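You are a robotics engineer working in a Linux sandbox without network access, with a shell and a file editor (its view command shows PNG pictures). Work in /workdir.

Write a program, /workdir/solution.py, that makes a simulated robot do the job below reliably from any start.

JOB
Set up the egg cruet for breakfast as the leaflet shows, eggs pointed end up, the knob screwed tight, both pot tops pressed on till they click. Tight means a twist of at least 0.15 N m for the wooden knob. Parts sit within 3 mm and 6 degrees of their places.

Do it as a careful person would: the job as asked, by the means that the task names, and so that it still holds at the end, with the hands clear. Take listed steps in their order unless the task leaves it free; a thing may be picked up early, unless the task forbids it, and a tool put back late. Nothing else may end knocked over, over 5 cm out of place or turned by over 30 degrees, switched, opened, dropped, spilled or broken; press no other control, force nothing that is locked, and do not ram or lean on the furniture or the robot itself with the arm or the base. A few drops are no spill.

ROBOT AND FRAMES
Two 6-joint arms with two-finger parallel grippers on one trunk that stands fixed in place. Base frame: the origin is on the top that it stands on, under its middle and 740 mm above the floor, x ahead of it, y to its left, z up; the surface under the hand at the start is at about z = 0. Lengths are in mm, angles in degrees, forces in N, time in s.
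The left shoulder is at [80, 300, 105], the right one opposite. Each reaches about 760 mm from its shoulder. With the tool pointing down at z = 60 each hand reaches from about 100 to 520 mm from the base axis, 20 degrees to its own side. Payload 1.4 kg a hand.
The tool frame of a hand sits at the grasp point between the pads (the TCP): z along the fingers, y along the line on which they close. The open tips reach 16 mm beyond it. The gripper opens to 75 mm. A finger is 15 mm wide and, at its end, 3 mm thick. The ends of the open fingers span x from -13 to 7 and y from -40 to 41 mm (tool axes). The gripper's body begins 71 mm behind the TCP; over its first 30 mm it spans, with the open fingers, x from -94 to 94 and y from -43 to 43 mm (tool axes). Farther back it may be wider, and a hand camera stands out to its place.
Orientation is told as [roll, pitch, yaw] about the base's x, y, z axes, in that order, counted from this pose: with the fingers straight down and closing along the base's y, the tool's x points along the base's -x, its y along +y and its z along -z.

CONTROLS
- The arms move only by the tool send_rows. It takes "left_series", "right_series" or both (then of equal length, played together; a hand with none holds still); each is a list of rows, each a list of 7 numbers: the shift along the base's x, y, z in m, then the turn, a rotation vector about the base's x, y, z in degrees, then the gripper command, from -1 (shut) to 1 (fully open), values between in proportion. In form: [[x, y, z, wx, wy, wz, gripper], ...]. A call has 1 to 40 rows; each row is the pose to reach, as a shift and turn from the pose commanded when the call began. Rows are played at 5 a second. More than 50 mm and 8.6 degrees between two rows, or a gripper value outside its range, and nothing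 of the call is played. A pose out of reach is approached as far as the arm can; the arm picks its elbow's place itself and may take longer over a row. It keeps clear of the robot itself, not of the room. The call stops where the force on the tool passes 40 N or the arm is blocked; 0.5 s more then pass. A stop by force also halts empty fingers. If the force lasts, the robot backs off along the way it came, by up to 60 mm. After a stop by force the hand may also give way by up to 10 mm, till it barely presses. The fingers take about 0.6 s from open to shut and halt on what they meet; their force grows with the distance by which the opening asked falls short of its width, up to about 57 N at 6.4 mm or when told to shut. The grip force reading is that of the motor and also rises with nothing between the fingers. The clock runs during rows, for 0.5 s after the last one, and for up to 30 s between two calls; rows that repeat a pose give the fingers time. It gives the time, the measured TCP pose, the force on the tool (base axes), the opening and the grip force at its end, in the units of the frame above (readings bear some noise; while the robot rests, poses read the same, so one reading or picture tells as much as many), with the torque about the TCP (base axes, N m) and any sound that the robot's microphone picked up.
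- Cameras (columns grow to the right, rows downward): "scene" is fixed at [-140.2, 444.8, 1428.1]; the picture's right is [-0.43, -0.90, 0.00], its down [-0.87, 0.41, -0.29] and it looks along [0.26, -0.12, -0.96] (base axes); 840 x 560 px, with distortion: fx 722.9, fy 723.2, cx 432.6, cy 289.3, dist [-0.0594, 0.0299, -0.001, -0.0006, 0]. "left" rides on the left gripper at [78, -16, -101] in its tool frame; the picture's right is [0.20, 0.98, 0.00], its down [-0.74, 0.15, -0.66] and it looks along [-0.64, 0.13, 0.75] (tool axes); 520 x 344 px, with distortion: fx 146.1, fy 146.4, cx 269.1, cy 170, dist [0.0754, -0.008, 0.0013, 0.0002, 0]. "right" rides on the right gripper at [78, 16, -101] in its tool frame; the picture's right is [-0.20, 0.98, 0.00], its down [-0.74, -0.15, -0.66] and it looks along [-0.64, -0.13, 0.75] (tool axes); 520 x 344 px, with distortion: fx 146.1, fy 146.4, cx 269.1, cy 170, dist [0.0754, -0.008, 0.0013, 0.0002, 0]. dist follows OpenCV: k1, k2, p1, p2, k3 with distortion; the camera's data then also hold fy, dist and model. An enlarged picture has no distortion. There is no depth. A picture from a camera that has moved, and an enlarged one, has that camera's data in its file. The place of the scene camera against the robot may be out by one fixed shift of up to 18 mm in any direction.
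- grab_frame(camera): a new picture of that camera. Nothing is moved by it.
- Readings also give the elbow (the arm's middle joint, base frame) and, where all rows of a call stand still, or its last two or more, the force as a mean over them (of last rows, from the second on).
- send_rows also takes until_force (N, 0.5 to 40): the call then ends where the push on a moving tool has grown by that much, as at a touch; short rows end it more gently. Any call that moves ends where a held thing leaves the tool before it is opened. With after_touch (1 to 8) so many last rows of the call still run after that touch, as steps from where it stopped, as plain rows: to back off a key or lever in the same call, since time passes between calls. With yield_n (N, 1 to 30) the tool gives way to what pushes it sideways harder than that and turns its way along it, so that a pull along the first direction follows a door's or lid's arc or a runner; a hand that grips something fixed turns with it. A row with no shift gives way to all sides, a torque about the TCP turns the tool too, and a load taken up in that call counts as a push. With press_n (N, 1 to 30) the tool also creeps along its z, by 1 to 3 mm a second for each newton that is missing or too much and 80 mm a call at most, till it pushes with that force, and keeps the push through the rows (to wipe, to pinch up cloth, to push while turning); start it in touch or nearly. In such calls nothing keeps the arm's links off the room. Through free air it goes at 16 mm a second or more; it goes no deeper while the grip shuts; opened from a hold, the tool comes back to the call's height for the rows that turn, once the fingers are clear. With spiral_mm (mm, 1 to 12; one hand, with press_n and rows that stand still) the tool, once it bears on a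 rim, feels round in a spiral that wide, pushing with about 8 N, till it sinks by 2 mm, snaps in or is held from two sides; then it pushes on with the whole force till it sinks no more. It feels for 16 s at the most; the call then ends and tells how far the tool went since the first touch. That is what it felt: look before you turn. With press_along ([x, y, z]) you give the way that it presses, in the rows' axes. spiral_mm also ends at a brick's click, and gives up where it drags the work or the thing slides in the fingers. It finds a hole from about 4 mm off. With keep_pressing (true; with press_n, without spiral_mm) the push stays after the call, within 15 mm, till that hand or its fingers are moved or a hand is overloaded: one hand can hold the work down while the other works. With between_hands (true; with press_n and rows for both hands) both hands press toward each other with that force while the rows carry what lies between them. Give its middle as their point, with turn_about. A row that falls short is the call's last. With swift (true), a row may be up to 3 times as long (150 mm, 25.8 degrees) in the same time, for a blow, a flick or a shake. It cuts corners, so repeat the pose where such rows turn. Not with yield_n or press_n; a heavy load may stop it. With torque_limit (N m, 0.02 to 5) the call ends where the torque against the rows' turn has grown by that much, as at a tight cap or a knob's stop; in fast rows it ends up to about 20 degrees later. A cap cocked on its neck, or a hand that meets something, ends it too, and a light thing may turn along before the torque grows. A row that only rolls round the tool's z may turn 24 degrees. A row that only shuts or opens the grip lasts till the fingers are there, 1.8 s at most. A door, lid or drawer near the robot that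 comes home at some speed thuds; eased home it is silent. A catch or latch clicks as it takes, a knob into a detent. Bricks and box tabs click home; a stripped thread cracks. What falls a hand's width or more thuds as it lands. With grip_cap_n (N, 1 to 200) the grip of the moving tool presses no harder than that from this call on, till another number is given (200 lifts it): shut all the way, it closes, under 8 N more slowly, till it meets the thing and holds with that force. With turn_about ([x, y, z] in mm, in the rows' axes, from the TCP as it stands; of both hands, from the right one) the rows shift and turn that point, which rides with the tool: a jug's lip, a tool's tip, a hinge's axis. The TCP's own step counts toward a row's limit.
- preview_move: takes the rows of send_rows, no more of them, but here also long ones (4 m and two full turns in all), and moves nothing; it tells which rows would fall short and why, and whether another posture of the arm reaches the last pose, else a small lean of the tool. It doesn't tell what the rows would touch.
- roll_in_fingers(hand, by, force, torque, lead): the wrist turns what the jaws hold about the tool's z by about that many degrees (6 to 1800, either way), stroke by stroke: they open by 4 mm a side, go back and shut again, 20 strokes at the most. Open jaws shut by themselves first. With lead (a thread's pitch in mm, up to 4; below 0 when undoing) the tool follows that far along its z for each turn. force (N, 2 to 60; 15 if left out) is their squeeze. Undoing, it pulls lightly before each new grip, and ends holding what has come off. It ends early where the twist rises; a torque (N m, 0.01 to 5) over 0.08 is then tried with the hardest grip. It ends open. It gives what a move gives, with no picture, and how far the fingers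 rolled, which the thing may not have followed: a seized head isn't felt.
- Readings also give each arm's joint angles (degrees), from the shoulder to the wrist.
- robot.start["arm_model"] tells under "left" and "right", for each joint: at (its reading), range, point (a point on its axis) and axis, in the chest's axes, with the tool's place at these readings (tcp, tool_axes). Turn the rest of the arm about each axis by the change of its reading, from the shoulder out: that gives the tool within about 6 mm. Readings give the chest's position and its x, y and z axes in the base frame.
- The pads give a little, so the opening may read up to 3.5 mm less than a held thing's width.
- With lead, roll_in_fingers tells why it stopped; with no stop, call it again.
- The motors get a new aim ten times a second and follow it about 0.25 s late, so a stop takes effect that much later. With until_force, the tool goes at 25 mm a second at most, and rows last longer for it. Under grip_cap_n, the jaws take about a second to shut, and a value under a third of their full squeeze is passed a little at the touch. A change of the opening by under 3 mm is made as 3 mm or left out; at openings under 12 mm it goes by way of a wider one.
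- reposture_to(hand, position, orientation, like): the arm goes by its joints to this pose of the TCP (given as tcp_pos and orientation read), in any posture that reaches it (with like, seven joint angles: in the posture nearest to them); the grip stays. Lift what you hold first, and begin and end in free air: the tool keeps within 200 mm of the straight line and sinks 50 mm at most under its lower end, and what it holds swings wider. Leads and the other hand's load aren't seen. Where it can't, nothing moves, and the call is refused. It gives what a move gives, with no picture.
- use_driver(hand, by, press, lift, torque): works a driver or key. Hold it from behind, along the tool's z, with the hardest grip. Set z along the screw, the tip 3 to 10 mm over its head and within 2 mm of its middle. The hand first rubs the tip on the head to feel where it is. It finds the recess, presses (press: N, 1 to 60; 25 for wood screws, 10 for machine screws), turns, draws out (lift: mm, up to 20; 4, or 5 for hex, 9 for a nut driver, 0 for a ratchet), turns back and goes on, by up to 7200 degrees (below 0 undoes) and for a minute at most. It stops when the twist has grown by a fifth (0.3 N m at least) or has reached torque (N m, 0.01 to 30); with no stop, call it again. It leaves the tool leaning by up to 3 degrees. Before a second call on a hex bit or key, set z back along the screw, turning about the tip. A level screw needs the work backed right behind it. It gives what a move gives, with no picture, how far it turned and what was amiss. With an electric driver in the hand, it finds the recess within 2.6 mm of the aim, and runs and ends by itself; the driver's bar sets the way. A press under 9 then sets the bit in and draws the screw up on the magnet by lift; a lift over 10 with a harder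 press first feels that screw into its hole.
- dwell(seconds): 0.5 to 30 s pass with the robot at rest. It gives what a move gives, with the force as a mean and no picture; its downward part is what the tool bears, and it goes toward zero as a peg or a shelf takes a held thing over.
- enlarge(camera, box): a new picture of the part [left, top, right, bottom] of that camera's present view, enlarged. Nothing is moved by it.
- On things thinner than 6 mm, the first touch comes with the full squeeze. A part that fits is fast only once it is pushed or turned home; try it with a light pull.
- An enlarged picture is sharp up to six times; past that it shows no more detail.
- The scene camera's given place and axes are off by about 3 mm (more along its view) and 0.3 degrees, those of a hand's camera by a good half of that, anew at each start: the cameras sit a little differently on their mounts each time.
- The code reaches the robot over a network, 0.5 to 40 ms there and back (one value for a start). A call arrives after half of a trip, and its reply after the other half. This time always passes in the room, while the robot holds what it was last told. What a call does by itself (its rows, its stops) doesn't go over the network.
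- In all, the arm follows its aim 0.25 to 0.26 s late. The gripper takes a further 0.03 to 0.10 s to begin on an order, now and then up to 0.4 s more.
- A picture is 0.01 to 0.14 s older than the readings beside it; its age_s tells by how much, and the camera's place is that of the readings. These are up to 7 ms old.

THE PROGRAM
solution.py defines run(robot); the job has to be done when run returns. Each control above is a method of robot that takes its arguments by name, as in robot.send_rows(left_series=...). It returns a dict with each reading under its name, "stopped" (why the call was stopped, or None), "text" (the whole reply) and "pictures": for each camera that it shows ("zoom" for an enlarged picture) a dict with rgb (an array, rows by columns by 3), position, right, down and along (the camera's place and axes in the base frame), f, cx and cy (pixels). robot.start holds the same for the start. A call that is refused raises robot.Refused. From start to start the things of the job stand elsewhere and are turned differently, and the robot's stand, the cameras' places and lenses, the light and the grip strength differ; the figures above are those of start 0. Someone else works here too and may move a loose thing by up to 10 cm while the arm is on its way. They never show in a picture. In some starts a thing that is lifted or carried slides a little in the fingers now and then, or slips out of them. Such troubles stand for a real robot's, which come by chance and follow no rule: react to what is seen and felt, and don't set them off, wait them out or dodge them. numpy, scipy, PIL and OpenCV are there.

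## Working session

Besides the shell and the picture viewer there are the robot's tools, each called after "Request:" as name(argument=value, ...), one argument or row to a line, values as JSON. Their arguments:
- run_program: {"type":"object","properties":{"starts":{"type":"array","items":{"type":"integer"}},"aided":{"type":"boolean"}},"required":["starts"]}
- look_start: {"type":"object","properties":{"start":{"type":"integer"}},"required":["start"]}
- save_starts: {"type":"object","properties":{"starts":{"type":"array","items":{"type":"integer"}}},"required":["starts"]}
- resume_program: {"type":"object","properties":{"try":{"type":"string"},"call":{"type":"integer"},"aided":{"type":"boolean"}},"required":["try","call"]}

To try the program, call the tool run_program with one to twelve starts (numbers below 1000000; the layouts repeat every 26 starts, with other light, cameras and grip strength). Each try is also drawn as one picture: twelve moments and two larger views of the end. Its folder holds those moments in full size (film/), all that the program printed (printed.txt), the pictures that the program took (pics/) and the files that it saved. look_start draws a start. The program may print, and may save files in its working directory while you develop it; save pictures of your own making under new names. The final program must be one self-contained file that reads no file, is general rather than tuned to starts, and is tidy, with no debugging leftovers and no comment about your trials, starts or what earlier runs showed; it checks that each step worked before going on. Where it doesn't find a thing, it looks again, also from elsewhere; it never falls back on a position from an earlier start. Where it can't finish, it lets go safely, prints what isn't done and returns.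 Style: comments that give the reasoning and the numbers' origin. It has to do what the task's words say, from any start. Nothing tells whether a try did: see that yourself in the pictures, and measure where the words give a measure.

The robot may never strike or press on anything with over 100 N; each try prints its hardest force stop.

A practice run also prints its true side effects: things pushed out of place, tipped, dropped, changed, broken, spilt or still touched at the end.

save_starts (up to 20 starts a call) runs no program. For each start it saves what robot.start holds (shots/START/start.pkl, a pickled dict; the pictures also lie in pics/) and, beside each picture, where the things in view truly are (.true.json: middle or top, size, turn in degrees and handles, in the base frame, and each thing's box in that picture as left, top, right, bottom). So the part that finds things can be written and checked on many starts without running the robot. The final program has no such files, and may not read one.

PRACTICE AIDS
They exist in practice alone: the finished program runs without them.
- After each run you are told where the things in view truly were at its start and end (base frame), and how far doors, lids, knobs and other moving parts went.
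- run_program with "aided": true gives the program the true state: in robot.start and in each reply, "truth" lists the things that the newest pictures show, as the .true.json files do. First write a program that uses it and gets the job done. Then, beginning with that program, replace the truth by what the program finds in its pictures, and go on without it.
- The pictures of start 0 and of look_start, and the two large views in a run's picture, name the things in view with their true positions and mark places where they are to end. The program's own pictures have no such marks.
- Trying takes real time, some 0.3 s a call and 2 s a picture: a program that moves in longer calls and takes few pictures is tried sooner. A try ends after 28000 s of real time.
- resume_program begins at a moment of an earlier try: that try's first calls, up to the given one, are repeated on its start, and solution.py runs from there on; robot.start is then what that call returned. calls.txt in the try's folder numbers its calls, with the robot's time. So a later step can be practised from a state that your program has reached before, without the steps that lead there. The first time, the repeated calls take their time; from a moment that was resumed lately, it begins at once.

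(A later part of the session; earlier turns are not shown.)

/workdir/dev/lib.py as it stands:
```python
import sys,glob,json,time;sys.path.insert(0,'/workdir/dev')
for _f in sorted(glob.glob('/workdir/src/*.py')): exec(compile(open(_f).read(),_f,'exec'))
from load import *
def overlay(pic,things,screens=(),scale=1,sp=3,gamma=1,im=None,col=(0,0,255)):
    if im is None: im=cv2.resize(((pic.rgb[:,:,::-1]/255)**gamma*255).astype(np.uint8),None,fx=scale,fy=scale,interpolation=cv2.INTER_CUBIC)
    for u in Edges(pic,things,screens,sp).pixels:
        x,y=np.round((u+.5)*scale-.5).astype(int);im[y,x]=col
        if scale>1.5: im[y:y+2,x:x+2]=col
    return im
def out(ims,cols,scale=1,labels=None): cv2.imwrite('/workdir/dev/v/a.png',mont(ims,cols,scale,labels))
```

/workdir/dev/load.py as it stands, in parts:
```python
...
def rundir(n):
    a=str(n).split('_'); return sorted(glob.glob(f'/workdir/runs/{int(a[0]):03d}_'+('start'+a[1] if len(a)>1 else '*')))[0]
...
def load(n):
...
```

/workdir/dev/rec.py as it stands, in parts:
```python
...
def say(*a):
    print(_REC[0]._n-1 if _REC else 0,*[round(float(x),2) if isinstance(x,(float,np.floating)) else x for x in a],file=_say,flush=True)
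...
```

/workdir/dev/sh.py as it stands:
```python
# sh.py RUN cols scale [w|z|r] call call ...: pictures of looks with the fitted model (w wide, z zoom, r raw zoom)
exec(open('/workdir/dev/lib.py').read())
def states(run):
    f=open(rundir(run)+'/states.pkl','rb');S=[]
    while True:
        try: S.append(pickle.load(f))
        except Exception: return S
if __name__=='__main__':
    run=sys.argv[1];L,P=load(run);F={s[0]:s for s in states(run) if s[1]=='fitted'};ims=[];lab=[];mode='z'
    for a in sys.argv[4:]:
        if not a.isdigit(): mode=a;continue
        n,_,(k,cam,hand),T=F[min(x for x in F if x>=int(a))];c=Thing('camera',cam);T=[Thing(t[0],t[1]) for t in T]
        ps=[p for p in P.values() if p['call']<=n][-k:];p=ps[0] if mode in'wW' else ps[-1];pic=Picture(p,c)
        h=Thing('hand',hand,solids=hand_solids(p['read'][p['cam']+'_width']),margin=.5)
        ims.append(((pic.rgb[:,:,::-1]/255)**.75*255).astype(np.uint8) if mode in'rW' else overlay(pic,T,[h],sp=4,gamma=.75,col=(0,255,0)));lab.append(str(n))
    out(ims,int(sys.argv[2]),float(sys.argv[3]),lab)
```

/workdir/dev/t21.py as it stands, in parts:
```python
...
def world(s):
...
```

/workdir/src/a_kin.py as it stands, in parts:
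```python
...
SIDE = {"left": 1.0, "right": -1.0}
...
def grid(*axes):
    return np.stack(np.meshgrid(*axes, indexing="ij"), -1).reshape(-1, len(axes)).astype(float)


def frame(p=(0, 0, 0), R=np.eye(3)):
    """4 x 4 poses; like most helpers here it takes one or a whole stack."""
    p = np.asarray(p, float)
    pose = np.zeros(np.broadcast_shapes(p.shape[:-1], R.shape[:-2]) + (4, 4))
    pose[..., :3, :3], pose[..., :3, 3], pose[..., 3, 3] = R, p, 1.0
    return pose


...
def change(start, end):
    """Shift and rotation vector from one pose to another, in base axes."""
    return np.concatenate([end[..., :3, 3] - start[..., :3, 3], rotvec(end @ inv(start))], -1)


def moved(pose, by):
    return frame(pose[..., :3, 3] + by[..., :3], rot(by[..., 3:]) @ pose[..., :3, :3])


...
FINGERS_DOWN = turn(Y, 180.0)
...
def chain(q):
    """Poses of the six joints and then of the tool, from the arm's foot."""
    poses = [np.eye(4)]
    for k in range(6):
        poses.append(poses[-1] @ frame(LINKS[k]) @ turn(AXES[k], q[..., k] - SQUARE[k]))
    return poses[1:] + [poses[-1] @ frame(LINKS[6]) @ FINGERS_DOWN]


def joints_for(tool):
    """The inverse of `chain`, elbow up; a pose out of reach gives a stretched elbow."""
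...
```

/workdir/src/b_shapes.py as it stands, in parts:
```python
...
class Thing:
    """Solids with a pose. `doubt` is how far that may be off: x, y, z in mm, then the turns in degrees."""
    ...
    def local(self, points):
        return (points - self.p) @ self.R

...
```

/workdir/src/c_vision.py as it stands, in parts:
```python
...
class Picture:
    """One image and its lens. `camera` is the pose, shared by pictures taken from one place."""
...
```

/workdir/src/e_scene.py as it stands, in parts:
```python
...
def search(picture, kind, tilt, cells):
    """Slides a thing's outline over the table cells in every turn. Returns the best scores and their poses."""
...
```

```bash
cd /workdir; n=$(grep -n "MOVE spoon" runs/022_start0/say.txt | head -1 | cut -d: -f1); tail -n +$n runs/022_start0/say.txt | grep -vE "^[0-9]+ look" | cut -c1-130 | head -150
```

```text
911 MOVE spoon right 17.69 [ 447. -144.    8.] to [347. 181.  30.] row 19 RELAY
911 travel left 3 [ 55. -14.  96.  73.   0.  -0.]
912 travel right 3 [ 29.   2. 112.  23. -22. -14.]
915   steer [-1.32  0.41  2.52  0.47  0.86  4.35]
918   steer [-0.81  0.57 -0.56  0.07 -0.42  2.37]
921   steer [-0.4  -1.06 -1.95 -0.24 -0.15  1.64]
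924   steer [-0.32  1.2   0.99  0.01 -0.15  1.45]
927   steer [ 0.42 -1.07 -0.64 -0.13  0.21  0.92]
930   steer [ 0.64 -0.33 -0.3   0.35  0.04 -0.23]
930   thing spoon 0.61 167.0 [ 448.25 -144.95    8.  ]
931   shut 21.7 15.4 [ 0.25 -0.19  0.44  0.3   0.15 -0.3 ] [-0.8 -1.2  0.1]
934   held 0.76 slid [-0.47 -0.08  0.03  2.14  0.17  2.  ] 21.7
934   lifted 21.7 tilt 0.68 [-3.5 -1.8 -4.7]
934 travel right 4 [52. 36. 51. 52. 30. 33.]
938   held 0.60 slid [ 0.09  0.47  0.2  -1.02 -0.63 -0.64] 21.7
938   steer [ 1.45 -3.02  3.98  1.14  0.35  2.4 ]
941   held 0.58 slid [ 0.49  0.17 -0.67 -0.92  0.25 -0.69] 21.7
941   steer [-0.16 -0.91  3.87  0.06 -0.37  1.25]
944   held 0.56 slid [ 0.15 -0.17 -0.56 -1.17  0.11 -1.24] 21.7
944   steer [-0.54 -1.55  0.28 -0.41  0.1   1.79]
947   held 0.56 slid [ 2.01  0.28 -2.14 -0.43  1.86 -0.13] 21.5
947   steer [-1.25 -2.89 -7.5  -2.53  0.84  0.22]
950   held 0.55 slid [-1.39 -0.05  1.57  0.72 -1.3   0.53] 21.5
950   steer [ 0.64  3.29  0.82  1.26 -0.55 -0.99]
953   held 0.56 slid [-0.25  0.03  0.25  0.57 -0.36  0.56] 21.5
953   steer [-3.56  1.66  6.91  1.38  0.04 -0.83]
956   held 0.57 slid [ 0.44 -0.07 -0.81 -0.36  0.52 -0.45] 21.5
956   steer [ 0.28 -0.55 -0.57 -0.49 -0.2   0.62]
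957   sink 67.93 68.29 [-8.2 -9.6 -5.5] 
958   sink 60.93 62.4 [0.7 0.4 0.8] 
959   sink 42.93 37.26 [2.3 1.9 1.2] 
960   sink 24.93 20.37 [1.6 2.3 1.7] 
961   sink 6.93 2.18 [0.7 1.7 0.6] 
962   sink 3.25 0.36 [3.4 2.6 3.9] 
966   PLACED spoon 0.61 384.0 [0.78 0.47 0.29] 0.9 -2.04
966 MOVE spoon left 6.6 [346. 181.  30.] to [381. 217.  30.] row 53 
966 travel right 3 [-55. -14.  96.  73.  -0.   0.]
968 travel left 3 [-27.   7.  88.  79.  -9. -68.]
972   steer [ 2.22 -0.56 -0.16  0.19 -0.42 -5.24]
975   steer [-1.18 -1.42 -1.03 -0.09  0.31  1.47]
978   steer [-0.84 -0.62 -0.68 -0.11  0.01  2.47]
981   steer [-0.22  0.67  0.53 -0.04 -0.32  0.19]
981   thing spoon 0.58 79.0 [345.8  181.33  30.  ]
982   shut 21.7 15.0 [-0.02  1.25  1.92 -0.04 -0.41  0.21] [-1.6  0.5  0. ]
985   held 0.54 slid [ 0.92 -0.18 -0.62 -0.76  0.21 -5.36] 21.7
985   lifted 21.7 tilt 5.92 [ 4.7 -1.7  4.6]
985 travel left 4 [-16.   9.  75.  81.   2.   5.]
989   held 0.67 slid [-0.01  0.08  0.19 -0.2   0.14 -0.93] 21.7
989   steer [ 1.36  1.09  3.87 -0.48 -0.22  0.98]
992   held 0.66 slid [-0.21  0.12  0.34 -0.03  0.05 -0.03] 21.7
992   steer [-0.83  1.37  0.31  0.05 -0.16  0.54]
995   held 0.64 slid [ 1.   -0.17  0.4   0.09  1.11 -0.58] 21.5
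995   steer [-1.94  0.57 -2.3   0.15  1.35  0.43]
998   held 0.63 slid [ 0.27 -0.05  0.2   0.12  0.38  0.24] 21.7
998   steer [-0.51 -0.71 -2.76  0.14  1.23 -0.15]
1001   held 0.64 slid [-0.83  0.14 -0.14 -0.19 -0.88 -0.19] 21.7
1001   steer [ 0.94 -1.09  0.98 -0.09 -1.06 -0.28]
1004   held 0.65 slid [-0.47  0.03 -0.24  0.05 -0.43  0.66] 21.7
1004   steer [ 0.05 -0.75  2.09  0.08 -1.07 -0.81]
1005   sink 70.59 69.98 [-6.8  3.1 -5.8] 
1006   sink 63.59 65.7 [ 1.8 -0.7  3.2] 
1007   sink 45.59 43.63 [ 2.9 -0.4  1.1] 
1008   sink 27.59 26.21 [ 3.5 -0.7  3.1] 
1009   sink 9.59 7.5 [ 2.1 -0.8  0.3] 
1010   sink 0.59 -0.13 [ 3.5 -1.8  2.1] 
1014   PLACED spoon 0.63 110.0 [-0.4  -0.49  1.79] 1.22 -2.45
1014 MOVE spoon left 7.91 [447.   6.   8.] to [345. 255.  30.] row 15 
1014 travel left 3 [-43.  34.  58.  64.  20.  37.]
1017   steer [-0.91  2.53 -0.39 -0.14  0.58  2.01]
1020   steer [ 2.47  0.44 -1.75  0.    0.1  -0.9 ]
1023   steer [ 0.76 -0.39 -2.22  0.01  0.15 -0.6 ]
1023   thing spoon 0.61 182.0 [448.29   6.54   8.  ]
1024   shut 21.7 11.7 [ 0.07 -0.47 -2.33  0.02  0.05 -0.5 ] [ 2.3 -0.7  0.8]
1027   held 0.68 slid [ 1.32 -1.18 -0.42 -0.    0.93 -0.74] 21.7
1027   lifted 21.7 tilt 0.9 [-6.2  7.2 -6.7]
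1027 travel left 4 [  0. -10.  96.  83. -32. -96.]
1031   held 0.53 slid [-0.63  0.7   1.89  0.24  0.53  0.61] 21.7
1031   steer [-2.39 -5.68 -0.7   1.25 -0.57 -0.4 ]
1034   held 0.57 slid [-0.12 -0.1   0.12 -0.31 -0.09 -0.75] 21.7
1034   steer [-0.77 -0.44  0.67  0.29  0.35  0.34]
1037   held 0.54 slid [ 1.44 -0.23 -0.28 -0.89  1.76 -2.02] 21.7
1037   steer [ 0.52  2.82  3.64  1.41 -0.35  2.81]
1040   held 0.53 slid [ 0.17 -0.01 -0.43  0.42 -0.15  0.79] 21.7
1040   steer [ 1.09  0.25 -1.29 -0.24 -0.13 -0.98]
1043   held 0.56 slid [-0.61  0.09  0.15 -0.21 -0.58 -0.28] 21.7
1043   steer [ 0.31  0.87 -0.49 -0.67  0.38  0.19]
1046   held 0.52 slid [ 0.53 -0.13 -0.34  0.32  0.38  0.38] 21.7
1046   steer [-0.09  0.79 -0.6   0.13  0.61 -0.11]
1049   held 0.53 slid [-0.34  0.04  0.31 -0.1  -0.22 -0.08] 21.7
1049   steer [ 1.03  0.44  1.13 -0.04 -0.32 -0.02]
1052   held 0.52 slid [ 0.56 -0.07 -0.25  0.11  0.57  0.05] 21.7
1052   steer [ 0.23 -0.08  0.38  0.54 -0.23 -0.16]
1053   sink 68.85 71.89 [-4.5  1.  -2. ] 
1054   sink 61.85 71.35 [-3.8 -0.1  0.9] 
1055   sink 61.85 71.16 [ 3.7 -0.7  9.1] SHAKEN
1058   held 0.50 slid [ 5.9  -0.81 -5.16  1.26  4.08  1.23] 21.7
1061   held 0.56 slid [-1.66  0.3   1.31 -1.24 -1.25 -1.46] 21.7
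1061   steer [-0.38  3.17 -2.64  0.05  0.74  1.68]
1064   held 0.54 slid [ 1.37 -0.28 -0.91  0.01  1.35 -0.4 ] 21.7
1064   steer [-1.65  3.4  -1.86  1.09  0.3   0.68]
1067   held 0.48 slid [ 1.39 -0.19 -1.17  1.82  1.13  2.36] 21.7
1067   steer [ 0.53  2.35  2.33  1.83 -0.58 -2.94]
1070   held 0.45 slid [ 0.76 -0.08 -0.68  0.32  0.46  0.4 ] 21.7
1070   steer [ 0.22  1.07 -0.91  0.63  0.02 -0.79]
1073   held 0.44 slid [ 1.3  -1.15 -0.75 -0.74  1.7  -2.26] 21.7
1073   steer [-1.46  1.65 -0.41  1.36  1.06  2.44]
1076   held 0.45 slid [ 1.64  0.46 -2.1   2.82  0.79  3.92] 21.7
1076   steer [-0.8   1.99  1.59  1.42 -0.55 -4.32]
1079   held 0.47 slid [ 1.25 -0.7  -0.27 -3.5   2.26 -4.8 ] 21.7
1079   steer [-0.14  0.56 -1.67  1.13  0.76  5.77]
1082   held 0.47 slid [ 0.99 -0.18 -0.95  1.45 -0.26  1.5 ] 21.7
1082   steer [ 0.25  0.7  -1.73  0.08  0.08 -1.56]
1083   sink 66.74 70.68 [-1.6 -0.2 -0.9] 
1084   sink 59.74 70.33 [-1.4 -0.2  2.9] 
1085   sink 59.74 70.8 [-3.3 -2.3  2.1] SHAKEN
1088   held 0.45 slid [ 3.4  -0.33 -4.49 -0.57  3.04 -0.76] 21.7
1091   held 0.43 slid [ 0.58  0.51 -0.4   4.41 -0.56  5.  ] 21.7
1091   steer [ 1.21  2.07 -3.34  2.15  0.53 -6.75]
1094   held 0.48 slid [ 0.8  -0.6  -1.56 -6.    1.63 -6.3 ] 21.7
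1094   steer [-1.61  7.26 -2.45  1.24  0.7   8.44]
1097   held 0.48 slid [-0.05  0.07 -0.09 -0.73 -0.25 -0.63] 21.7
1097   steer [ 1.34  1.59 -1.22 -0.15 -0.18  3.61]
1100   held 0.47 slid [ 0.32 -0.05 -0.24  0.62 -0.22  0.69] 21.7
1100   steer [ 1.41  1.54 -1.22 -0.23 -0.3   2.62]
1103   held 0.46 slid [ 1.21 -0.15 -1.49 -0.    1.72 -0.28] 21.7
1103   steer [ 1.47  1.52 -1.21  1.42 -0.25  2.5 ]
1106   held 0.47 slid [ 0.08  0.05  0.25  1.01 -0.89  1.12] 21.7
1106   steer [ 1.6   1.23 -1.52  0.79 -0.39  0.81]
1109   held 0.47 slid [ 0.73 -0.09 -0.92 -0.38  1.08 -0.46] 21.7
1109   steer [ 1.34  1.42 -1.4   1.75 -0.31  1.45]
1112   held 0.53 slid [-9.63  2.41  9.31 -5.97 -8.81 -4.03] 21.7
1112   steer [  4.39 -13.16  -0.11  -8.44  -1.34   6.54]
1112 TROUBLE the left hand does not come to its mark
1112 MOVE spoon left 12.37 [350. 243. 105.] to [449.   8.   8.] row 15 RELAY
1112 travel left 3 [-44.  23.  68.  52.  21.  22.]
1116   held 0.72 slid [-0.28 -0.08  0.02 -0.03 -0.29 -0.05] 21.7
1116   steer [-1.85  3.36 -1.36 -0.46  0.22 -0.45]
1119   held 0.75 slid [-0.05 -0.18  0.    0.37 -0.01  0.31] 21.7
1119   steer [ 0.76 -1.76  3.91 -0.49 -0.32 -0.53]
1122   held 0.70 slid [ 1.7  -0.26 -1.43  0.31  1.52  0.1 ] 21.7
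1122   steer [-1.64 -1.01  0.75  0.    1.5  -0.31]
1125   held 0.71 slid [ 1.28  0.01 -1.2   0.31  1.21  0.38] 21.7
1125   steer [-0.44  0.2  -2.86  0.38  1.52 -0.24]
1128   held 0.69 slid [ 0.52 -0.15 -0.49  0.67  0.52  0.57] 21.7
1128   steer [-1.97  1.44 -2.96  0.41  1.03 -0.7 ]
1131   held 0.67 slid [ 1.09 -0.21 -1.07  0.74  1.06  0.6 ] 21.7
1131   steer [-2.94  0.83 -2.11  0.28  1.27 -0.88]
1134   held 0.65 slid [ 0.07  0.05  0.35  0.35 -0.48  0.5 ] 21.7
1134   steer [ 1.56  0.1   0.11 -0.03 -0.81 -0.75]
1137   held 0.70 slid [-1.92  0.27  1.5   0.32 -1.36  0.61] 21.7
```

```bash
cd /workdir; export OMP_NUM_THREADS=1; rm -f dev/v/a.png; python dev/sh.py 22_0 3 0.75 r 1119 1122 1131 z 1119 1122 1131
```

```text
(no output)
```

View /workdir/dev/v/a.png

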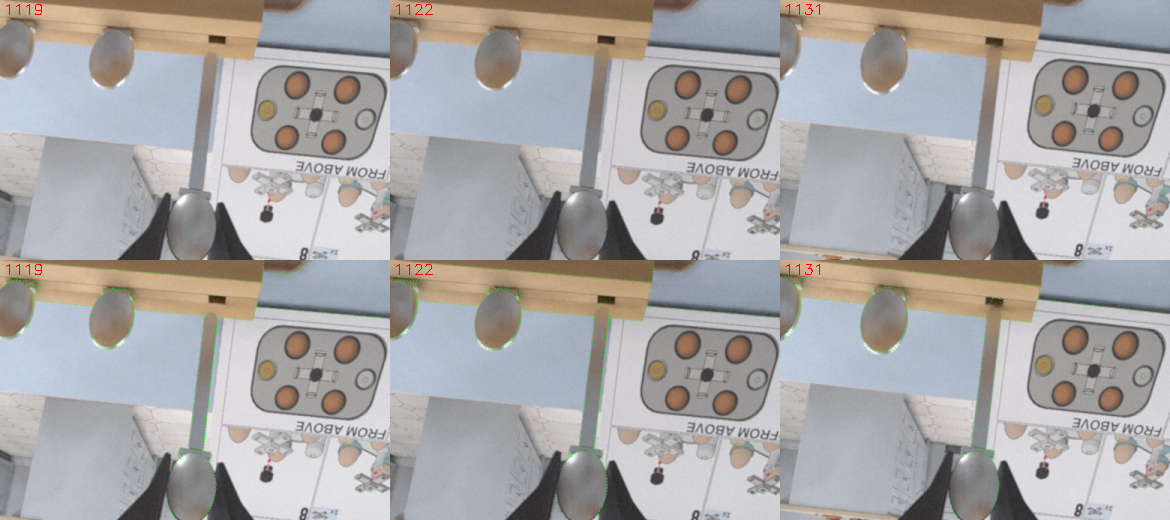

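```bash
cd /workdir; export OMP_NUM_THREADS=1; cat > dev/tip.py <<'E'
# tip.py RUN calls...: the held spoon's tip, in a window fixed to the hand
__name__='x'
exec(open('/workdir/dev/sh.py').read())
run=sys.argv[1];L,P=load(run);F={s[0]:s for s in states(run) if s[1]=='fitted'};ims=[];ims2=[];lab=[];c0=None
for a in sys.argv[2:]:
    n,_,(k,cam,hand),T=F[min(x for x in F if x>=int(a))];c=Thing('camera',cam);T=[Thing(t[0],t[1]) for t in T]
    p=[p for p in P.values() if p['call']<=n][-1];pic=Picture(p,c)
    sp=min([t for t in T if t.kind=='spoon'],key=lambda t:norm(t.world([0,0,90])-hand[:3,3]))
    if c0 is None: v=c.local(sp.p);c0=v[:2]/v[2]
    f=1600.;u=(grid(range(240),range(200))[:,::-1]-(100,120))/f+c0
    m=(u*pic.f+pic.centre).reshape(240,200,2).astype(np.float32)
    rgb=cv2.remap(pic.rgb,m,None,cv2.INTER_CUBIC)
    v=Picture(dict(rgb=rgb,f=f,cx=100.5-c0[0]*f,cy=120.5-c0[1]*f),c)
    ims.append(((rgb[:,:,::-1]/255)**.75*255).astype(np.uint8));ims2.append(overlay(v,T,[],sp=4,gamma=.75,col=(0,255,0)));lab.append('%d z%.1f'%(n,sp.p[2]))
out(ims+ims2,len(ims),1,lab+lab)
E
rm -f dev/v/a.png; python dev/tip.py 22_0 1116 1119 1122 1125 1128 1131 1137
```

```text
(no output)
```

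View /workdir/dev/v/a.png

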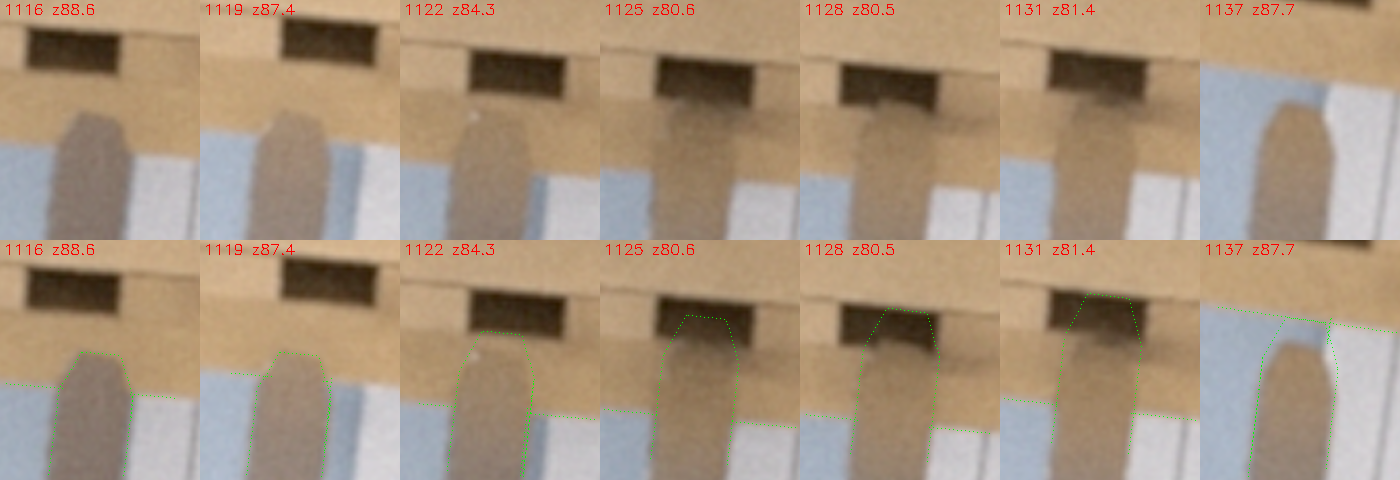

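```bash
cd /workdir; export OMP_NUM_THREADS=1; rm -f dev/v/a.png; python dev/tip.py 22_0 934 938 941 944 947 950 956; mv dev/v/a.png /tmp/1.png;  python dev/tip.py 22_0 985 989 992 995 998 1001 1004; mv dev/v/a.png /tmp/2.png;  python dev/tip.py 22_0 1027 1031 1034 1037 1040 1052 1058; mv dev/v/a.png /tmp/3.png; python -c "
import cv2,numpy as np
cv2.imwrite('dev/v/a.png',cv2.resize(np.vstack([cv2.imread(f'/tmp/{k}.png') for k in (1,2,3)]),None,fx=.85,fy=.85,interpolation=cv2.INTER_AREA))"
```

```text
(no output)
```

View /workdir/dev/v/a.png

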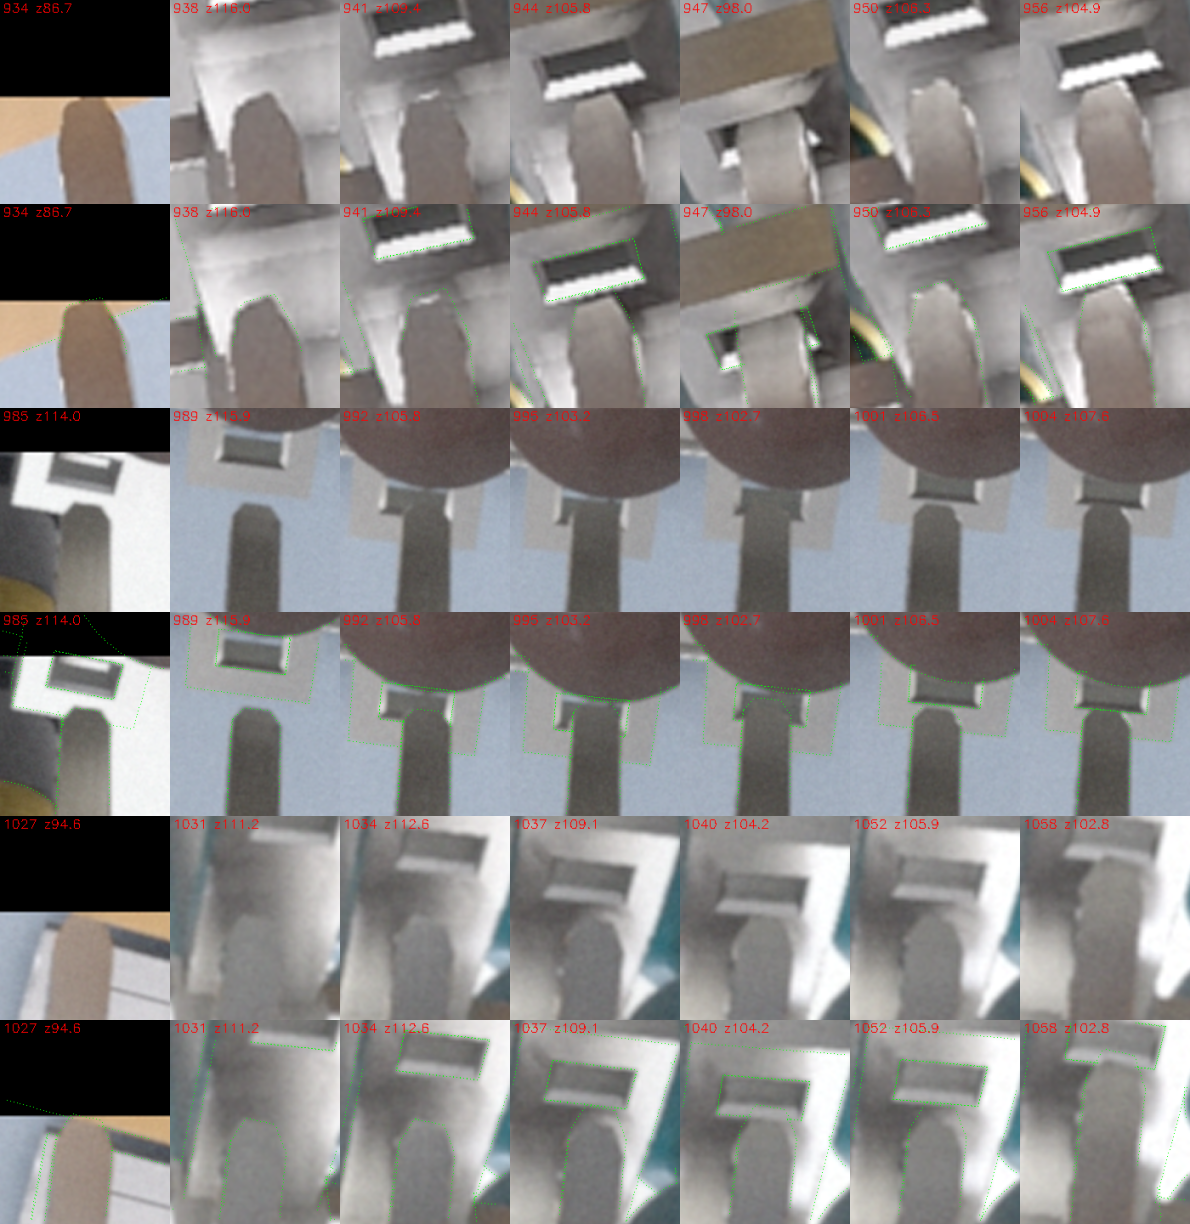

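```bash
cd /workdir; export OMP_NUM_THREADS=1; cat dev/lag3.py | head -40; python - <<'E'
exec(open('/workdir/dev/lib.py').read())
L,P=load('22_0')
print(L[945][1],L[945][2]);print(L[945][3]['text'])
E
```

```text
exec(open('/workdir/dev/lib.py').read())
for d in sorted(glob.glob('/workdir/runs/%03d_*'%int(sys.argv[1]))):
    O=pickle.load(open(d+'/out.pkl','rb'))
    for name in dict.fromkeys(o[1] for o in O):
        G=[np.array([np.r_[o[3],o[4][:3]] for o in O if o[:3]==(ip,name,i)]) for ip in range(4) for i in range(2)]
        print(d[-7:],name,'sd',np.sqrt(np.mean([g.var(0,ddof=1) for g in G],0)),'mean',np.mean(G,(0,1)),'between',np.std([g.mean(0) for g in G],0)[6:])
send_rows {'right_series': [[0.000359, 0.000853, -0.000467, 0.413853, -0.205137, -1.829611, -1.0]]}
t: 994.6
left_tcp_pos: [204.1, 503.4, 221.2]
left_orientation: [-0.4, -24.9, 54.4]
left_force: [0.7, 0.1, 1.3]
left_wrist_torque: [0.03, 0.05, -0.01]
left_width: 42.4
left_gripper_force: 0.1
left_joint angles: [-55.1, -14.2, 0.0, 95.4, 73.9, 89.3, -0.6]
left_elbow: [33.9, 263.0, 361.0]
right_tcp_pos: [346.0, 169.8, 183.1]
right_orientation: [-3.0, -47.3, 92.0]
right_force: [3.5, 4.0, 2.5]
right_wrist_torque: [-0.04, 0.0, 0.05]
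right_width: 21.5
right_gripper_force: 15.1
right_joint angles: [53.4, 36.6, 0.0, 51.8, 49.7, 65.4, -27.7]
right_elbow: [165.9, -157.0, 317.0]
right joints allow a turn about the tool's z of: [150.0, -90.0]
chest position: [-0.1, 0.1, 105.2]
chest axes: [[1.0, 0.0, 0.0], [0.0, 1.0, 0.0], [0.0, 0.0, 1.0]]
```

```bash
cd /workdir; export OMP_NUM_THREADS=1; cat > dev/cmd.py <<'E'
# commanded joint angles, rebuilt from a log
exec(open('/workdir/dev/lib.py').read())
def tool_of(r,h): return inv(frame((60.,300*SIDE[h],0)))@frame(r[h+'_tcp_pos'],Rotation.from_euler('xyz',r[h+'_orientation'],degrees=True).as_matrix())@FINGERS_DOWN
def commands(run):
    L,P=load(run);O=[]
    for h in SIDE:
        cmd=tool_of(L[0][3],h);last=cmd
        for n,name,kw,r,tag in L:
            if h+'_tcp_pos' not in r: continue
            now=tool_of(r,h)
            if name=='send_rows' and h+'_series' in kw:
                rows=np.array(kw[h+'_series']);new=moved(cmd,np.r_[rows[-1,:3]*1000,rows[-1,3:6]])
                if r['stopped']: new=now
                O.append(dict(h=h,n=n,rows=rows,c0=cmd,c1=new,m0=last,m1=now,m2=now,stop=r['stopped'],text=r['text'],F=r[h+'_force'],t=r['t']));cmd=new
            elif O and O[-1]['n']==n-1 and O[-1]['h']==h: O[-1]['m2']=now
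            last=now
    return O
if __name__=='__main__':
    np.set_printoptions(precision=2,suppress=True,linewidth=250,floatmode='fixed',sign=' ')
    for o in commands(sys.argv[1]):
        if int(sys.argv[2])<=o['n']<=int(sys.argv[3]):
            c0,c1,m0,m1=(joints_for(o[k]) for k in('c0','c1','m0','m1'))
            print(o['n'],len(o['rows']),'step',c1-c0,'got',m1-m0,'lag',c1-m1)
E
python dev/cmd.py 22_0 916 960
```

```text
916 6 step [ 1.32  2.99  5.94 -8.15 -4.64 -3.61] got [ 1.59  2.65  6.63 -8.74 -4.72 -3.50] lag [ 0.14  0.60 -0.20 -0.11 -0.22 -0.14]
919 1 step [ 0.37  0.84 -1.54  2.03 -1.84 -2.23] got [ 0.42  0.88 -1.07  1.64 -2.24 -2.37] lag [ 0.10  0.56 -0.66  0.27  0.18  0.00]
922 1 step [ 0.39  0.49 -1.27  1.60 -1.20 -1.84] got [ 0.54  0.32 -1.12  1.32 -1.12 -1.64] lag [-0.06  0.73 -0.81  0.55  0.10 -0.19]
925 1 step [ 0.11  0.47 -0.51  0.79 -1.02 -1.32] got [ 0.06  0.67 -0.79  1.15 -1.22 -1.46] lag [-0.01  0.52 -0.53  0.18  0.30 -0.06]
928 1 step [ 0.39  0.13 -0.28  0.43 -0.88 -1.11] got [ 0.12  0.17 -0.21  0.21 -0.43 -1.06] lag [ 0.26  0.48 -0.60  0.40 -0.14 -0.10]
931 2 step [ 0.00  0.00  0.00  0.00  0.00  0.00] got [ 0.07  0.02 -0.16  0.33 -0.09 -0.12] lag [ 0.19  0.46 -0.44  0.08 -0.05  0.02]
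932 13 step [ -0.08  -2.38 -16.67  19.02   0.05   0.07] got [ -0.15  -2.12 -15.96  18.48   0.08   0.16] lag [ 0.27  0.19 -1.15  0.62 -0.08 -0.07]
935 20 step [  0.85   9.84 -31.53  13.53  40.42  38.25] got [  1.01   8.70 -30.55  13.78  39.65  37.81] lag [ 0.10  1.33 -2.13  0.38  0.69  0.37]
936 16 step [ 19.49  22.78 -17.92   0.59  21.09  19.65] got [ 19.35  22.85 -17.51  -0.44  21.86  20.05] lag [ 0.24  1.26 -2.54  1.41 -0.09 -0.03]
939 4 step [ 1.36  1.72 -1.87  0.69 -3.44 -2.17] got [ 1.46  1.52 -1.99  0.87 -3.51 -1.99] lag [ 0.14  1.46 -2.42  1.23 -0.02 -0.21]
942 3 step [ 0.15 -0.44  1.73 -1.66 -0.80 -1.35] got [ 0.14  0.07  0.44 -0.67 -0.62 -1.43] lag [ 0.16  0.94 -1.13  0.23 -0.19 -0.13]
945 1 step [ 0.30 -1.36  2.80 -2.67 -1.37 -1.81] got [ 0.35 -0.86  3.33 -2.87 -1.51 -2.08] lag [ 0.11  0.45 -1.66  0.43 -0.05  0.14]
948 3 step [-0.29 -3.24  5.36 -4.95  0.62 -0.70] got [-0.27 -3.04  4.69 -4.75  0.14 -0.57] lag [ 0.09  0.24 -0.99  0.22  0.43  0.01]
951 1 step [-0.22  1.97 -4.05  3.99  0.69  1.23] got [ 0.05  0.62 -2.47  2.78  0.79  0.59] lag [-0.18  1.59 -2.58  1.43  0.34  0.64]
954 3 step [-0.19  2.47 -3.51  2.85  0.13  1.54] got [-0.31  2.22 -2.90  2.37  0.21  1.63] lag [-0.06  1.84 -3.19  1.91  0.26  0.55]
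957 4 step [ 0.09  2.31 -3.13  2.24 -0.17  0.08] got [ 0.08  2.56 -3.62  2.67  0.07  0.38] lag [-0.05  1.60 -2.69  1.48  0.02  0.24]
958 4 step [ 0.05  0.86 -0.25  0.17 -0.10  0.04] got [ 0.05  0.87 -0.51  0.40 -0.05 -0.02] lag [-0.05  1.58 -2.43  1.25 -0.03  0.30]
959 7 step [ 0.02 -1.71  7.16 -5.46 -0.02 -0.02] got [ 0.05 -0.79  6.82 -5.30 -0.11 -0.12] lag [-0.08  0.66 -2.09  1.09  0.06  0.40]
960 7 step [ 0.02 -0.95  5.75 -4.81 -0.02 -0.02] got [-0.00 -0.64  4.94 -4.28  0.03 -0.06] lag [-0.06  0.35 -1.28  0.57  0.02  0.44]
```

```bash
cd /workdir; export OMP_NUM_THREADS=1; ls runs/*/out.pkl; ls dev/old; for r in $(ls runs/*/out.pkl | cut -c6-8 | sort -u); do python dev/lag3.py $((10#$r)) 2>&1 | tail -16 | cut -c1-200; done
```

```text
runs/014_start10/out.pkl
runs/014_start16/out.pkl
runs/015_start10/out.pkl
a_kin.py
b_vision.py
src_ctx3
start10 A sd [0.09 0.15 0.22 0.18 0.14 0.09 0.4  0.45 0.96] mean [ 0.07  0.12 -0.24  0.29  0.01  0.07 -0.26  0.43  0.35] between [0.27 0.35 0.49]
start10 B sd [0.13 0.25 0.4  0.31 0.13 0.14 0.71 0.72 1.18] mean [ 0.09 -0.47 -0.1   0.09  0.16  0.18 -0.61  0.94  3.21] between [0.39 0.41 0.67]
start10 C sd [0.18 0.21 0.3  0.25 0.17 0.18 0.78 1.03 0.93] mean [ 0.12 -0.44 -0.11  0.17  0.19  0.22 -0.83  1.17  3.12] between [0.59 0.22 0.95]
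start10 D sd [0.1  0.22 0.31 0.2  0.11 0.13 0.65 0.53 0.82] mean [-0.04 -0.    0.02  0.05  0.06  0.08 -0.31 -0.14 -0.13] between [0.24 0.28 0.46]
start10 E sd [0.15 0.19 0.25 0.17 0.15 0.15 0.64 0.8  0.86] mean [ 0.13 -0.31 -0.15  0.22  0.17  0.18 -0.74  1.14  2.5 ] between [0.31 0.58 0.68]
start10 F sd [0.14 0.18 0.31 0.21 0.11 0.12 0.63 0.86 0.99] mean [ 0.01 -0.03  0.16 -0.03  0.03 -0.   -0.47  0.14 -0.66] between [0.29 0.27 0.31]
start10 G sd [0.16 0.16 0.29 0.25 0.1  0.13 0.74 0.97 0.9 ] mean [-0.01  0.05  0.11 -0.03  0.01  0.04 -0.22 -0.12 -0.74] between [0.31 0.53 0.63]
start16 A sd [0.07 0.12 0.26 0.23 0.1  0.11 0.43 0.37 0.9 ] mean [ 0.05  0.15 -0.31  0.33  0.09  0.09 -0.17  0.55  0.38] between [0.27 0.3  0.38]
start16 B sd [0.13 0.19 0.34 0.29 0.12 0.13 0.65 0.65 0.74] mean [ 0.17 -0.44 -0.23  0.19  0.12  0.14 -0.55  1.36  3.67] between [0.29 0.37 0.72]
start16 C sd [0.13 0.19 0.33 0.26 0.12 0.12 0.59 0.65 0.89] mean [ 0.17 -0.35 -0.26  0.25  0.2   0.23 -0.59  1.45  3.3 ] between [0.25 0.34 0.64]
start16 D sd [0.09 0.13 0.2  0.17 0.1  0.1  0.49 0.51 0.7 ] mean [-0.02 -0.01 -0.02  0.08  0.07  0.06 -0.3   0.11  0.02] between [0.23 0.31 0.36]
start16 E sd [0.1  0.19 0.23 0.19 0.11 0.13 0.64 0.5  0.7 ] mean [ 0.13 -0.3  -0.19  0.23  0.17  0.2  -0.65  1.18  2.62] between [0.32 0.24 0.67]
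start16 F sd [0.11 0.18 0.28 0.22 0.09 0.11 0.56 0.63 0.61] mean [ 0.01  0.02  0.1  -0.03  0.07  0.04 -0.21  0.25 -0.62] between [0.32 0.18 0.56]
start16 G sd [0.12 0.13 0.22 0.18 0.1  0.11 0.61 0.65 0.56] mean [ 0.01  0.06  0.14 -0.04  0.06  0.02 -0.27  0.27 -0.96] between [0.24 0.33 0.55]
Traceback (most recent call last):
  File "/workdir/dev/lag3.py", line 4, in <module>
    for name in dict.fromkeys(o[1] for o in O):
                ~~~~~~~~~~~~~^^^^^^^^^^^^^^^^^
TypeError: unhashable type: 'numpy.ndarray'
```

```bash
cd /workdir; export OMP_NUM_THREADS=1; cat > dev/t24.py <<'E'
__name__='x'
exec(open('/workdir/dev/cmd.py').read())
D=[]
for run in sys.argv[1:]:
    S=open(rundir(run)+'/say.txt').read().splitlines();st={int(l.split()[0]) for l in S if ' steer ' in l};sk={int(l.split()[0]) for l in S if ' sink ' in l or ' shut ' in l}
    O=commands(run)
    for a,o in zip(O,O[1:]):
        c0,c1,m0,m1,m2=(joints_for(o[k]) for k in('c0','c1','m0','m1','m2'))
        if o['n']-1 in st and o['n'] not in sk and np.abs(o['rows'][-1,:6]).max()>0:
            pr=joints_for(moved(a['c0'],np.c_[a['rows'][:,:3]*1000,a['rows'][:,3:6]]))
            D.append(dict(run=run,h=o['h'],n=o['n'],k=len(o['rows']),step=c1-c0,got=m2-m0,late=m2-m1,lag0=c0-m0,q=m0,cs=change(o['c0'],o['c1']),cg=change(o['m0'],o['m2']),prev=pr[-1]-(pr[-3] if len(pr)>2 else joints_for(a['c0'])),pe=joints_for(a['m2'])-joints_for(a['m0'])-joints_for(a['c1'])+joints_for(a['c0']),r=norm(o['m0'][:2,3])))
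pickle.dump(D,open('/tmp/D.pkl','wb'))
g=lambda k,s=None:np.array([d[k] for d in D])
e=g('cg')-g('cs');size=norm(g('cs')[:,:3],axis=1)
for lo,hi in((0,1.5),(1.5,4),(4,10),(10,99)):
  for r0,r1 in((0,280),(280,400),(400,480),(480,700)):
    s=(size>=lo)&(size<hi)&(g('r')>=r0)&(g('r')<r1)
    if s.sum()>3: print(lo,hi,r0,s.sum(),'rms',np.sqrt((e[s]**2).mean(0)),'joint',np.sqrt(((g('got')-g('step'))[s]**2).mean(0)))
print('late',np.abs(g('late')).max(0))
import matplotlib;matplotlib.use('Agg');import matplotlib.pyplot as plt
f,ax=plt.subplots(2,3,figsize=(14,8))
for j,a in enumerate(ax.flat):
    s=size<10;a.scatter(g('step')[s,j],(g('got')-g('step'))[s,j],c=np.sign(g('prev')[s,j]),s=7,cmap='bwr');a.set_xlim(-3,3);a.set_ylim(-1.5,1.5);a.grid()
plt.tight_layout();plt.savefig('/workdir/dev/v/a.png',dpi=80)
E
rm -f dev/v/a.png; python dev/t24.py 22_0 22_8 22_16 22_27
```

```text
0 1.5 0 35 rms [0.73 0.54 0.59 0.15 0.18 0.16] joint [0.29 0.23 0.2  0.22 0.35 0.22]
0 1.5 280 69 rms [0.69 0.76 1.05 0.16 0.23 0.18] joint [0.17 0.28 0.37 0.3  0.2  0.23]
0 1.5 400 28 rms [0.6  0.7  1.69 0.21 0.35 0.26] joint [0.14 0.34 0.46 0.49 0.34 0.23]
0 1.5 480 34 rms [0.79 0.63 2.62 0.32 0.27 0.21] joint [0.11 0.36 0.55 0.45 0.26 0.21]
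1.5 4 0 62 rms [0.74 0.75 1.15 0.32 0.27 0.64] joint [0.55 0.58 0.53 0.95 0.72 1.14]
1.5 4 280 221 rms [0.92 0.74 1.24 0.18 0.27 0.24] joint [0.15 0.28 0.32 0.27 0.2  0.24]
1.5 4 400 64 rms [0.73 0.97 1.98 0.24 0.24 0.21] joint [0.15 0.27 0.31 0.35 0.25 0.23]
1.5 4 480 64 rms [1.14 1.   2.3  0.28 0.33 0.3 ] joint [0.14 0.47 0.63 0.56 0.32 0.34]
4 10 0 31 rms [1.08 1.04 1.42 0.29 0.31 0.55] joint [0.28 0.53 0.51 0.77 0.4  0.99]
4 10 280 83 rms [1.21 0.95 1.59 0.2  0.3  0.27] joint [0.18 0.33 0.4  0.31 0.23 0.28]
4 10 400 27 rms [0.74 0.92 1.94 0.29 0.3  0.23] joint [0.22 0.45 0.56 0.49 0.41 0.43]
4 10 480 55 rms [0.8  0.96 2.55 0.32 0.34 0.27] joint [0.15 0.39 0.57 0.54 0.3  0.27]
10 99 0 23 rms [1.29 0.87 1.27 0.21 0.28 0.26] joint [0.27 0.29 0.31 0.26 0.24 0.29]
10 99 280 59 rms [1.07 1.22 1.73 0.2  0.34 0.21] joint [0.18 0.4  0.53 0.39 0.23 0.22]
10 99 400 16 rms [1.21 1.04 1.73 0.26 0.19 0.23] joint [0.16 0.32 0.58 0.44 0.19 0.25]
10 99 480 13 rms [0.84 1.23 3.84 0.34 0.48 0.29] joint [0.17 0.52 0.64 0.47 0.27 0.29]
late [0. 0. 0. 0. 0. 0.]Traceback (most recent call last):
  File "/workdir/dev/t24.py", line 20, in <module>
    import matplotlib;matplotlib.use('Agg');import matplotlib.pyplot as plt
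    ^^^^^^^^^^^^^^^^^
ModuleNotFoundError: No module named 'matplotlib'
```

```bash
cd /workdir; export OMP_NUM_THREADS=1; cat > dev/t25.py <<'E'
__name__='x'
exec(open('/workdir/dev/cmd.py').read())
from scipy.optimize import least_squares
seqs=[]
for run in sys.argv[1:]:
    S=open(rundir(run)+'/say.txt').read().splitlines();st={int(l.split()[0]) for l in S if ' steer ' in l};sk={int(l.split()[0]) for l in S if ' sink ' in l or ' shut ' in l}
    O=commands(run)
    for i,o in enumerate(O):
        o['Q']=joints_for(np.r_[o['c0'][None],moved(o['c0'],np.c_[o['rows'][:,:3]*1000,o['rows'][:,3:6]])]);o['lag']=o['Q'][-1]-joints_for(o['m1']);o['step']=o['Q'][-1]-o['Q'][0]
        o['end']=o['Q'][-1]-o['Q'][max(len(o['Q'])-4,0)];o['v']=o['Q'][-1]-o['Q'][-2]
        if o['n']-1 in st and o['n'] not in sk and np.abs(o['rows'][-1,:6]).max()>0 and norm(o['rows'][-1,:3])<.01 and np.abs(o['lag']-O[i-1]['lag']).max()<2.5:
            seqs.append(O[i-4:i+1])
print(len(seqs))
g=lambda k:np.array([[o[k] for o in s] for s in seqs])
lag,end,v=g('lag'),g('end'),g('v');r=norm(g('m0')[:,-1,:2,3],axis=1)/400;q=joints_for(g('m0')[:,-1])
y=lag[:,-1]-lag[:,-2];res={}
def model(p,j,ar):
    w0,w1,d,k,a,b=p;w=w0+w1*(r-1);s=np.zeros(len(r));e=np.zeros(len(r))
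    for t in range(1,5):
        x=end[:,t,j];mix=1-np.exp(-np.abs(x)/abs(d));ds=(np.sign(x)*(1-k*np.tanh(np.abs(v[:,t,j])/2))-s)*mix
        pred=w*ds-ar*e*(a*mix+b);s=s+ds
        if t==4: return pred
        e=(e+lag[:,t,j]-lag[:,t-1,j]-w*ds)*(np.abs(g('step')[:,t]).max(1)<12)
G={k:g(k) for k in('step',)};g=lambda k:G[k]
def cart(e): 
    c=change(chain(q)[-1],chain(q+e)[-1]);return np.sqrt((c[r<1]**2).mean(0))[:3],np.sqrt((c[r>=1]**2).mean(0))[:3]
print('raw',np.sqrt((y**2).mean(0)),*cart(y))
for ar in(0,1):
    R=[]
    for j in range(6):
        f=least_squares(lambda p:np.r_[model(p,j,ar)-y[:,j],.3*(p-[.2,0,.5,0,0,0])],[.2,0,.5,0,.3,0],loss='soft_l1',f_scale=.3);R.append(model(f.x,j,ar)-y[:,j]);print(j,f.x)
    R=np.array(R).T;print('ar',ar,np.sqrt((R**2).mean(0)),*cart(R))
E
python dev/t25.py 22_0 22_8 22_16 22_27
```

```text
767
raw [0.21 0.33 0.41 0.38 0.31 0.28] [0.94 0.79 1.27] [0.89 1.15 2.26]
0 [ 0.15  0.02  0.38 -0.89  0.    0.  ]
1 [ 0.35  0.1   0.48 -0.14  0.    0.  ]
2 [ 0.22  0.02  0.32 -0.84  0.    0.  ]
3 [0.33 0.27 0.7  0.12 0.   0.  ]
4 [0.26 0.08 0.34 0.46 0.   0.  ]
5 [0.24 0.   0.39 0.03 0.   0.  ]
ar 0 [0.18 0.22 0.32 0.3  0.26 0.22] [0.7  0.71 0.87] [0.87 0.97 1.56]
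0 [ 0.16  0.01  0.41 -0.86  0.08  0.07]
1 [ 0.36  0.1   0.48 -0.12 -0.04  0.07]
2 [ 0.22  0.03  0.32 -0.87  0.04  0.04]
3 [ 0.34  0.25  0.71  0.13 -0.15  0.16]
4 [ 0.27  0.07  0.37  0.47 -0.08  0.14]
5 [ 0.25 -0.01  0.41  0.07 -0.19  0.17]
ar 1 [0.18 0.22 0.32 0.3  0.25 0.22] [0.71 0.71 0.87] [0.87 0.95 1.56]
```

```bash
cd /workdir; awk '$1>=110 && $1<=168' runs/022_start16/say.txt | grep -vE "^[0-9]+ look" | cut -c1-100; cat > dev/slid.py <<'E'
import sys,re,glob,numpy as np
for f in sys.argv[1:]:
    name='';prev=''
    for l in open(f):
        w=l.split()
        if len(w)<2: continue
        if w[1]=='MOVE': name=w[2]
        if w[1] in('travel','shut','sink','steer'): prev=w[1]
        if w[1]=='held':
            v=np.array(re.search(r'\[(.*)\]',l).group(1).split(),float)
            if name!='spoon' and (np.linalg.norm(v[:3])>2 or np.linalg.norm(v[3:])>2.5): print(f[5:-8],name,prev,l.strip())
E
python dev/slid.py runs/022*/say.txt
```

```text
110   shut 47.5 13.0 [-0.71 -0.27 -1.29  0.21  0.34  0.04] [-0.3 -0.1 -0.4]
113   held 0.74 slid [ 0.26 -0.43  0.24 -0.15  0.53 -0.  ] 47.5
113   lifted 47.5 tilt 0.7 [-0.3 -0.7 -2.3]
113 travel left 3 [-36.  24.  84.  62.  11.  37.]
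116   held 0.75 slid [-0.22  0.05  0.05 -0.06 -0.16  0.  ] 47.5
116   steer [ 0.65  6.31  4.69 -0.08  0.21  0.06]
119   held 0.74 slid [-0.    0.02  0.02 -0.02 -0.    0.  ] 47.5
119   steer [ 2.15 -1.69  1.36  0.11 -0.76  0.05]
122   held 0.71 slid [ 0.04 -0.04 -0.13  0.01 -0.03 -0.  ] 47.5
122   steer [-0.35 -2.18  1.47 -0.02  0.03  0.04]
125   held 0.70 slid [ 0.11  0.02  0.09 -0.02  0.16 -0.  ] 47.5
125   steer [-1.39 -0.24 -2.39  0.23  0.45 -0.01]
128   held 0.71 slid [-0.05 -0.   -0.14  0.01 -0.13 -0.  ] 47.5
128   steer [ 0.65  1.01 -1.46  0.09 -0.06  0.08]
131   held 0.72 slid [ 0.02 -0.02 -0.01  0.01  0.01 -0.  ] 47.5
131   steer [ 0.43  1.09 -1.07 -0.   -0.06  0.07]
134   held 0.71 slid [-0.02  0.02  0.02 -0.01 -0.01 -0.  ] 47.5
134   steer [ 0.24  1.22 -1.03  0.05 -0.01  0.1 ]
137   held 0.72 slid [-0.02 -0.02  0.04  0.02 -0.   -0.  ] 47.5
137   steer [ 0.4   1.05  0.23 -0.01 -0.04  0.13]
140   held 0.73 slid [-0.07  0.03  0.08 -0.02 -0.02 -0.  ] 47.5
140   steer [ 1.49 -1.19  4.08 -0.38 -0.09 -0.08]
143   held 0.72 slid [ 0.03 -0.02 -0.04  0.01  0.   -0.  ] 47.5
143   steer [-0.08 -1.29  2.06 -0.05 -0.08 -0.09]
146   held 0.70 slid [ 0.09  0.    0.13 -0.01  0.16 -0.  ] 47.5
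146   steer [-1.93 -0.1  -2.34  0.14  0.44 -0.06]
149   held 0.70 slid [-0.   -0.   -0.09 -0.01 -0.06 -0.  ] 47.5
149   steer [-1.98  0.08 -2.23  0.2   0.34 -0.07]
150 TROUBLE the left hand does not come to its mark
151 MOVE cup left 0.56 [382.  56.  28.] to [384.  56.  14.] row 12 
151 travel left 3 [-35.  27.  78.  74. -13. -83.]
155   held 0.74 slid [-0.09  0.02  0.12  0.13 -0.06 -0.  ] 47.5
155   steer [-3.2   0.06 -0.33  0.2   0.65  0.09]
158   held 0.75 slid [ 0.02 -0.01 -0.02 -0.01  0.    0.  ] 47.5
158   steer [ 1.98 -1.15  2.31 -0.23 -0.06  0.17]
161   held 0.73 slid [ 0.08 -0.01 -0.05  0.    0.06  0.  ] 47.5
161   steer [ 0.16  0.27 -1.56  0.12  0.16 -0.21]
162   sink 7.94 8.37 [ 0.6 -1.2  0.1] 
163   sink 0.94 2.6 [ 0.1 -1.5  1.6] 
164   sink -3.16 -1.09 [ 0.7 -1.4  2.6] 
168   PLACED cup 0.78 473.0 [ 0.34 -0.28 -0.96] 0.53 0.0
168 MOVE cup left 0.16 [241. 392.   4.] to [292. -44.  14.] row 12 
168 travel left 4 [ 29. -19. 131.  56.  -5. -29.]
022_start0 pepper shut 315   held 0.54 slid [ 2.14  0.1  -1.3  -0.31  3.56  0.  ] 31.2
022_start0 egg shut 472   held 0.76 slid [-1.26  1.87  0.35 -0.05  0.   -0.  ] 40.3
022_start27 pepper shut 296   held 0.44 slid [-0.99 -0.72 -0.69 -0.35 -4.91  0.05] 31.0
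022_start27 silver shut 336   held 0.61 slid [ 0.04 -1.94  0.78  0.79 -2.13 -0.01] 31.0
```

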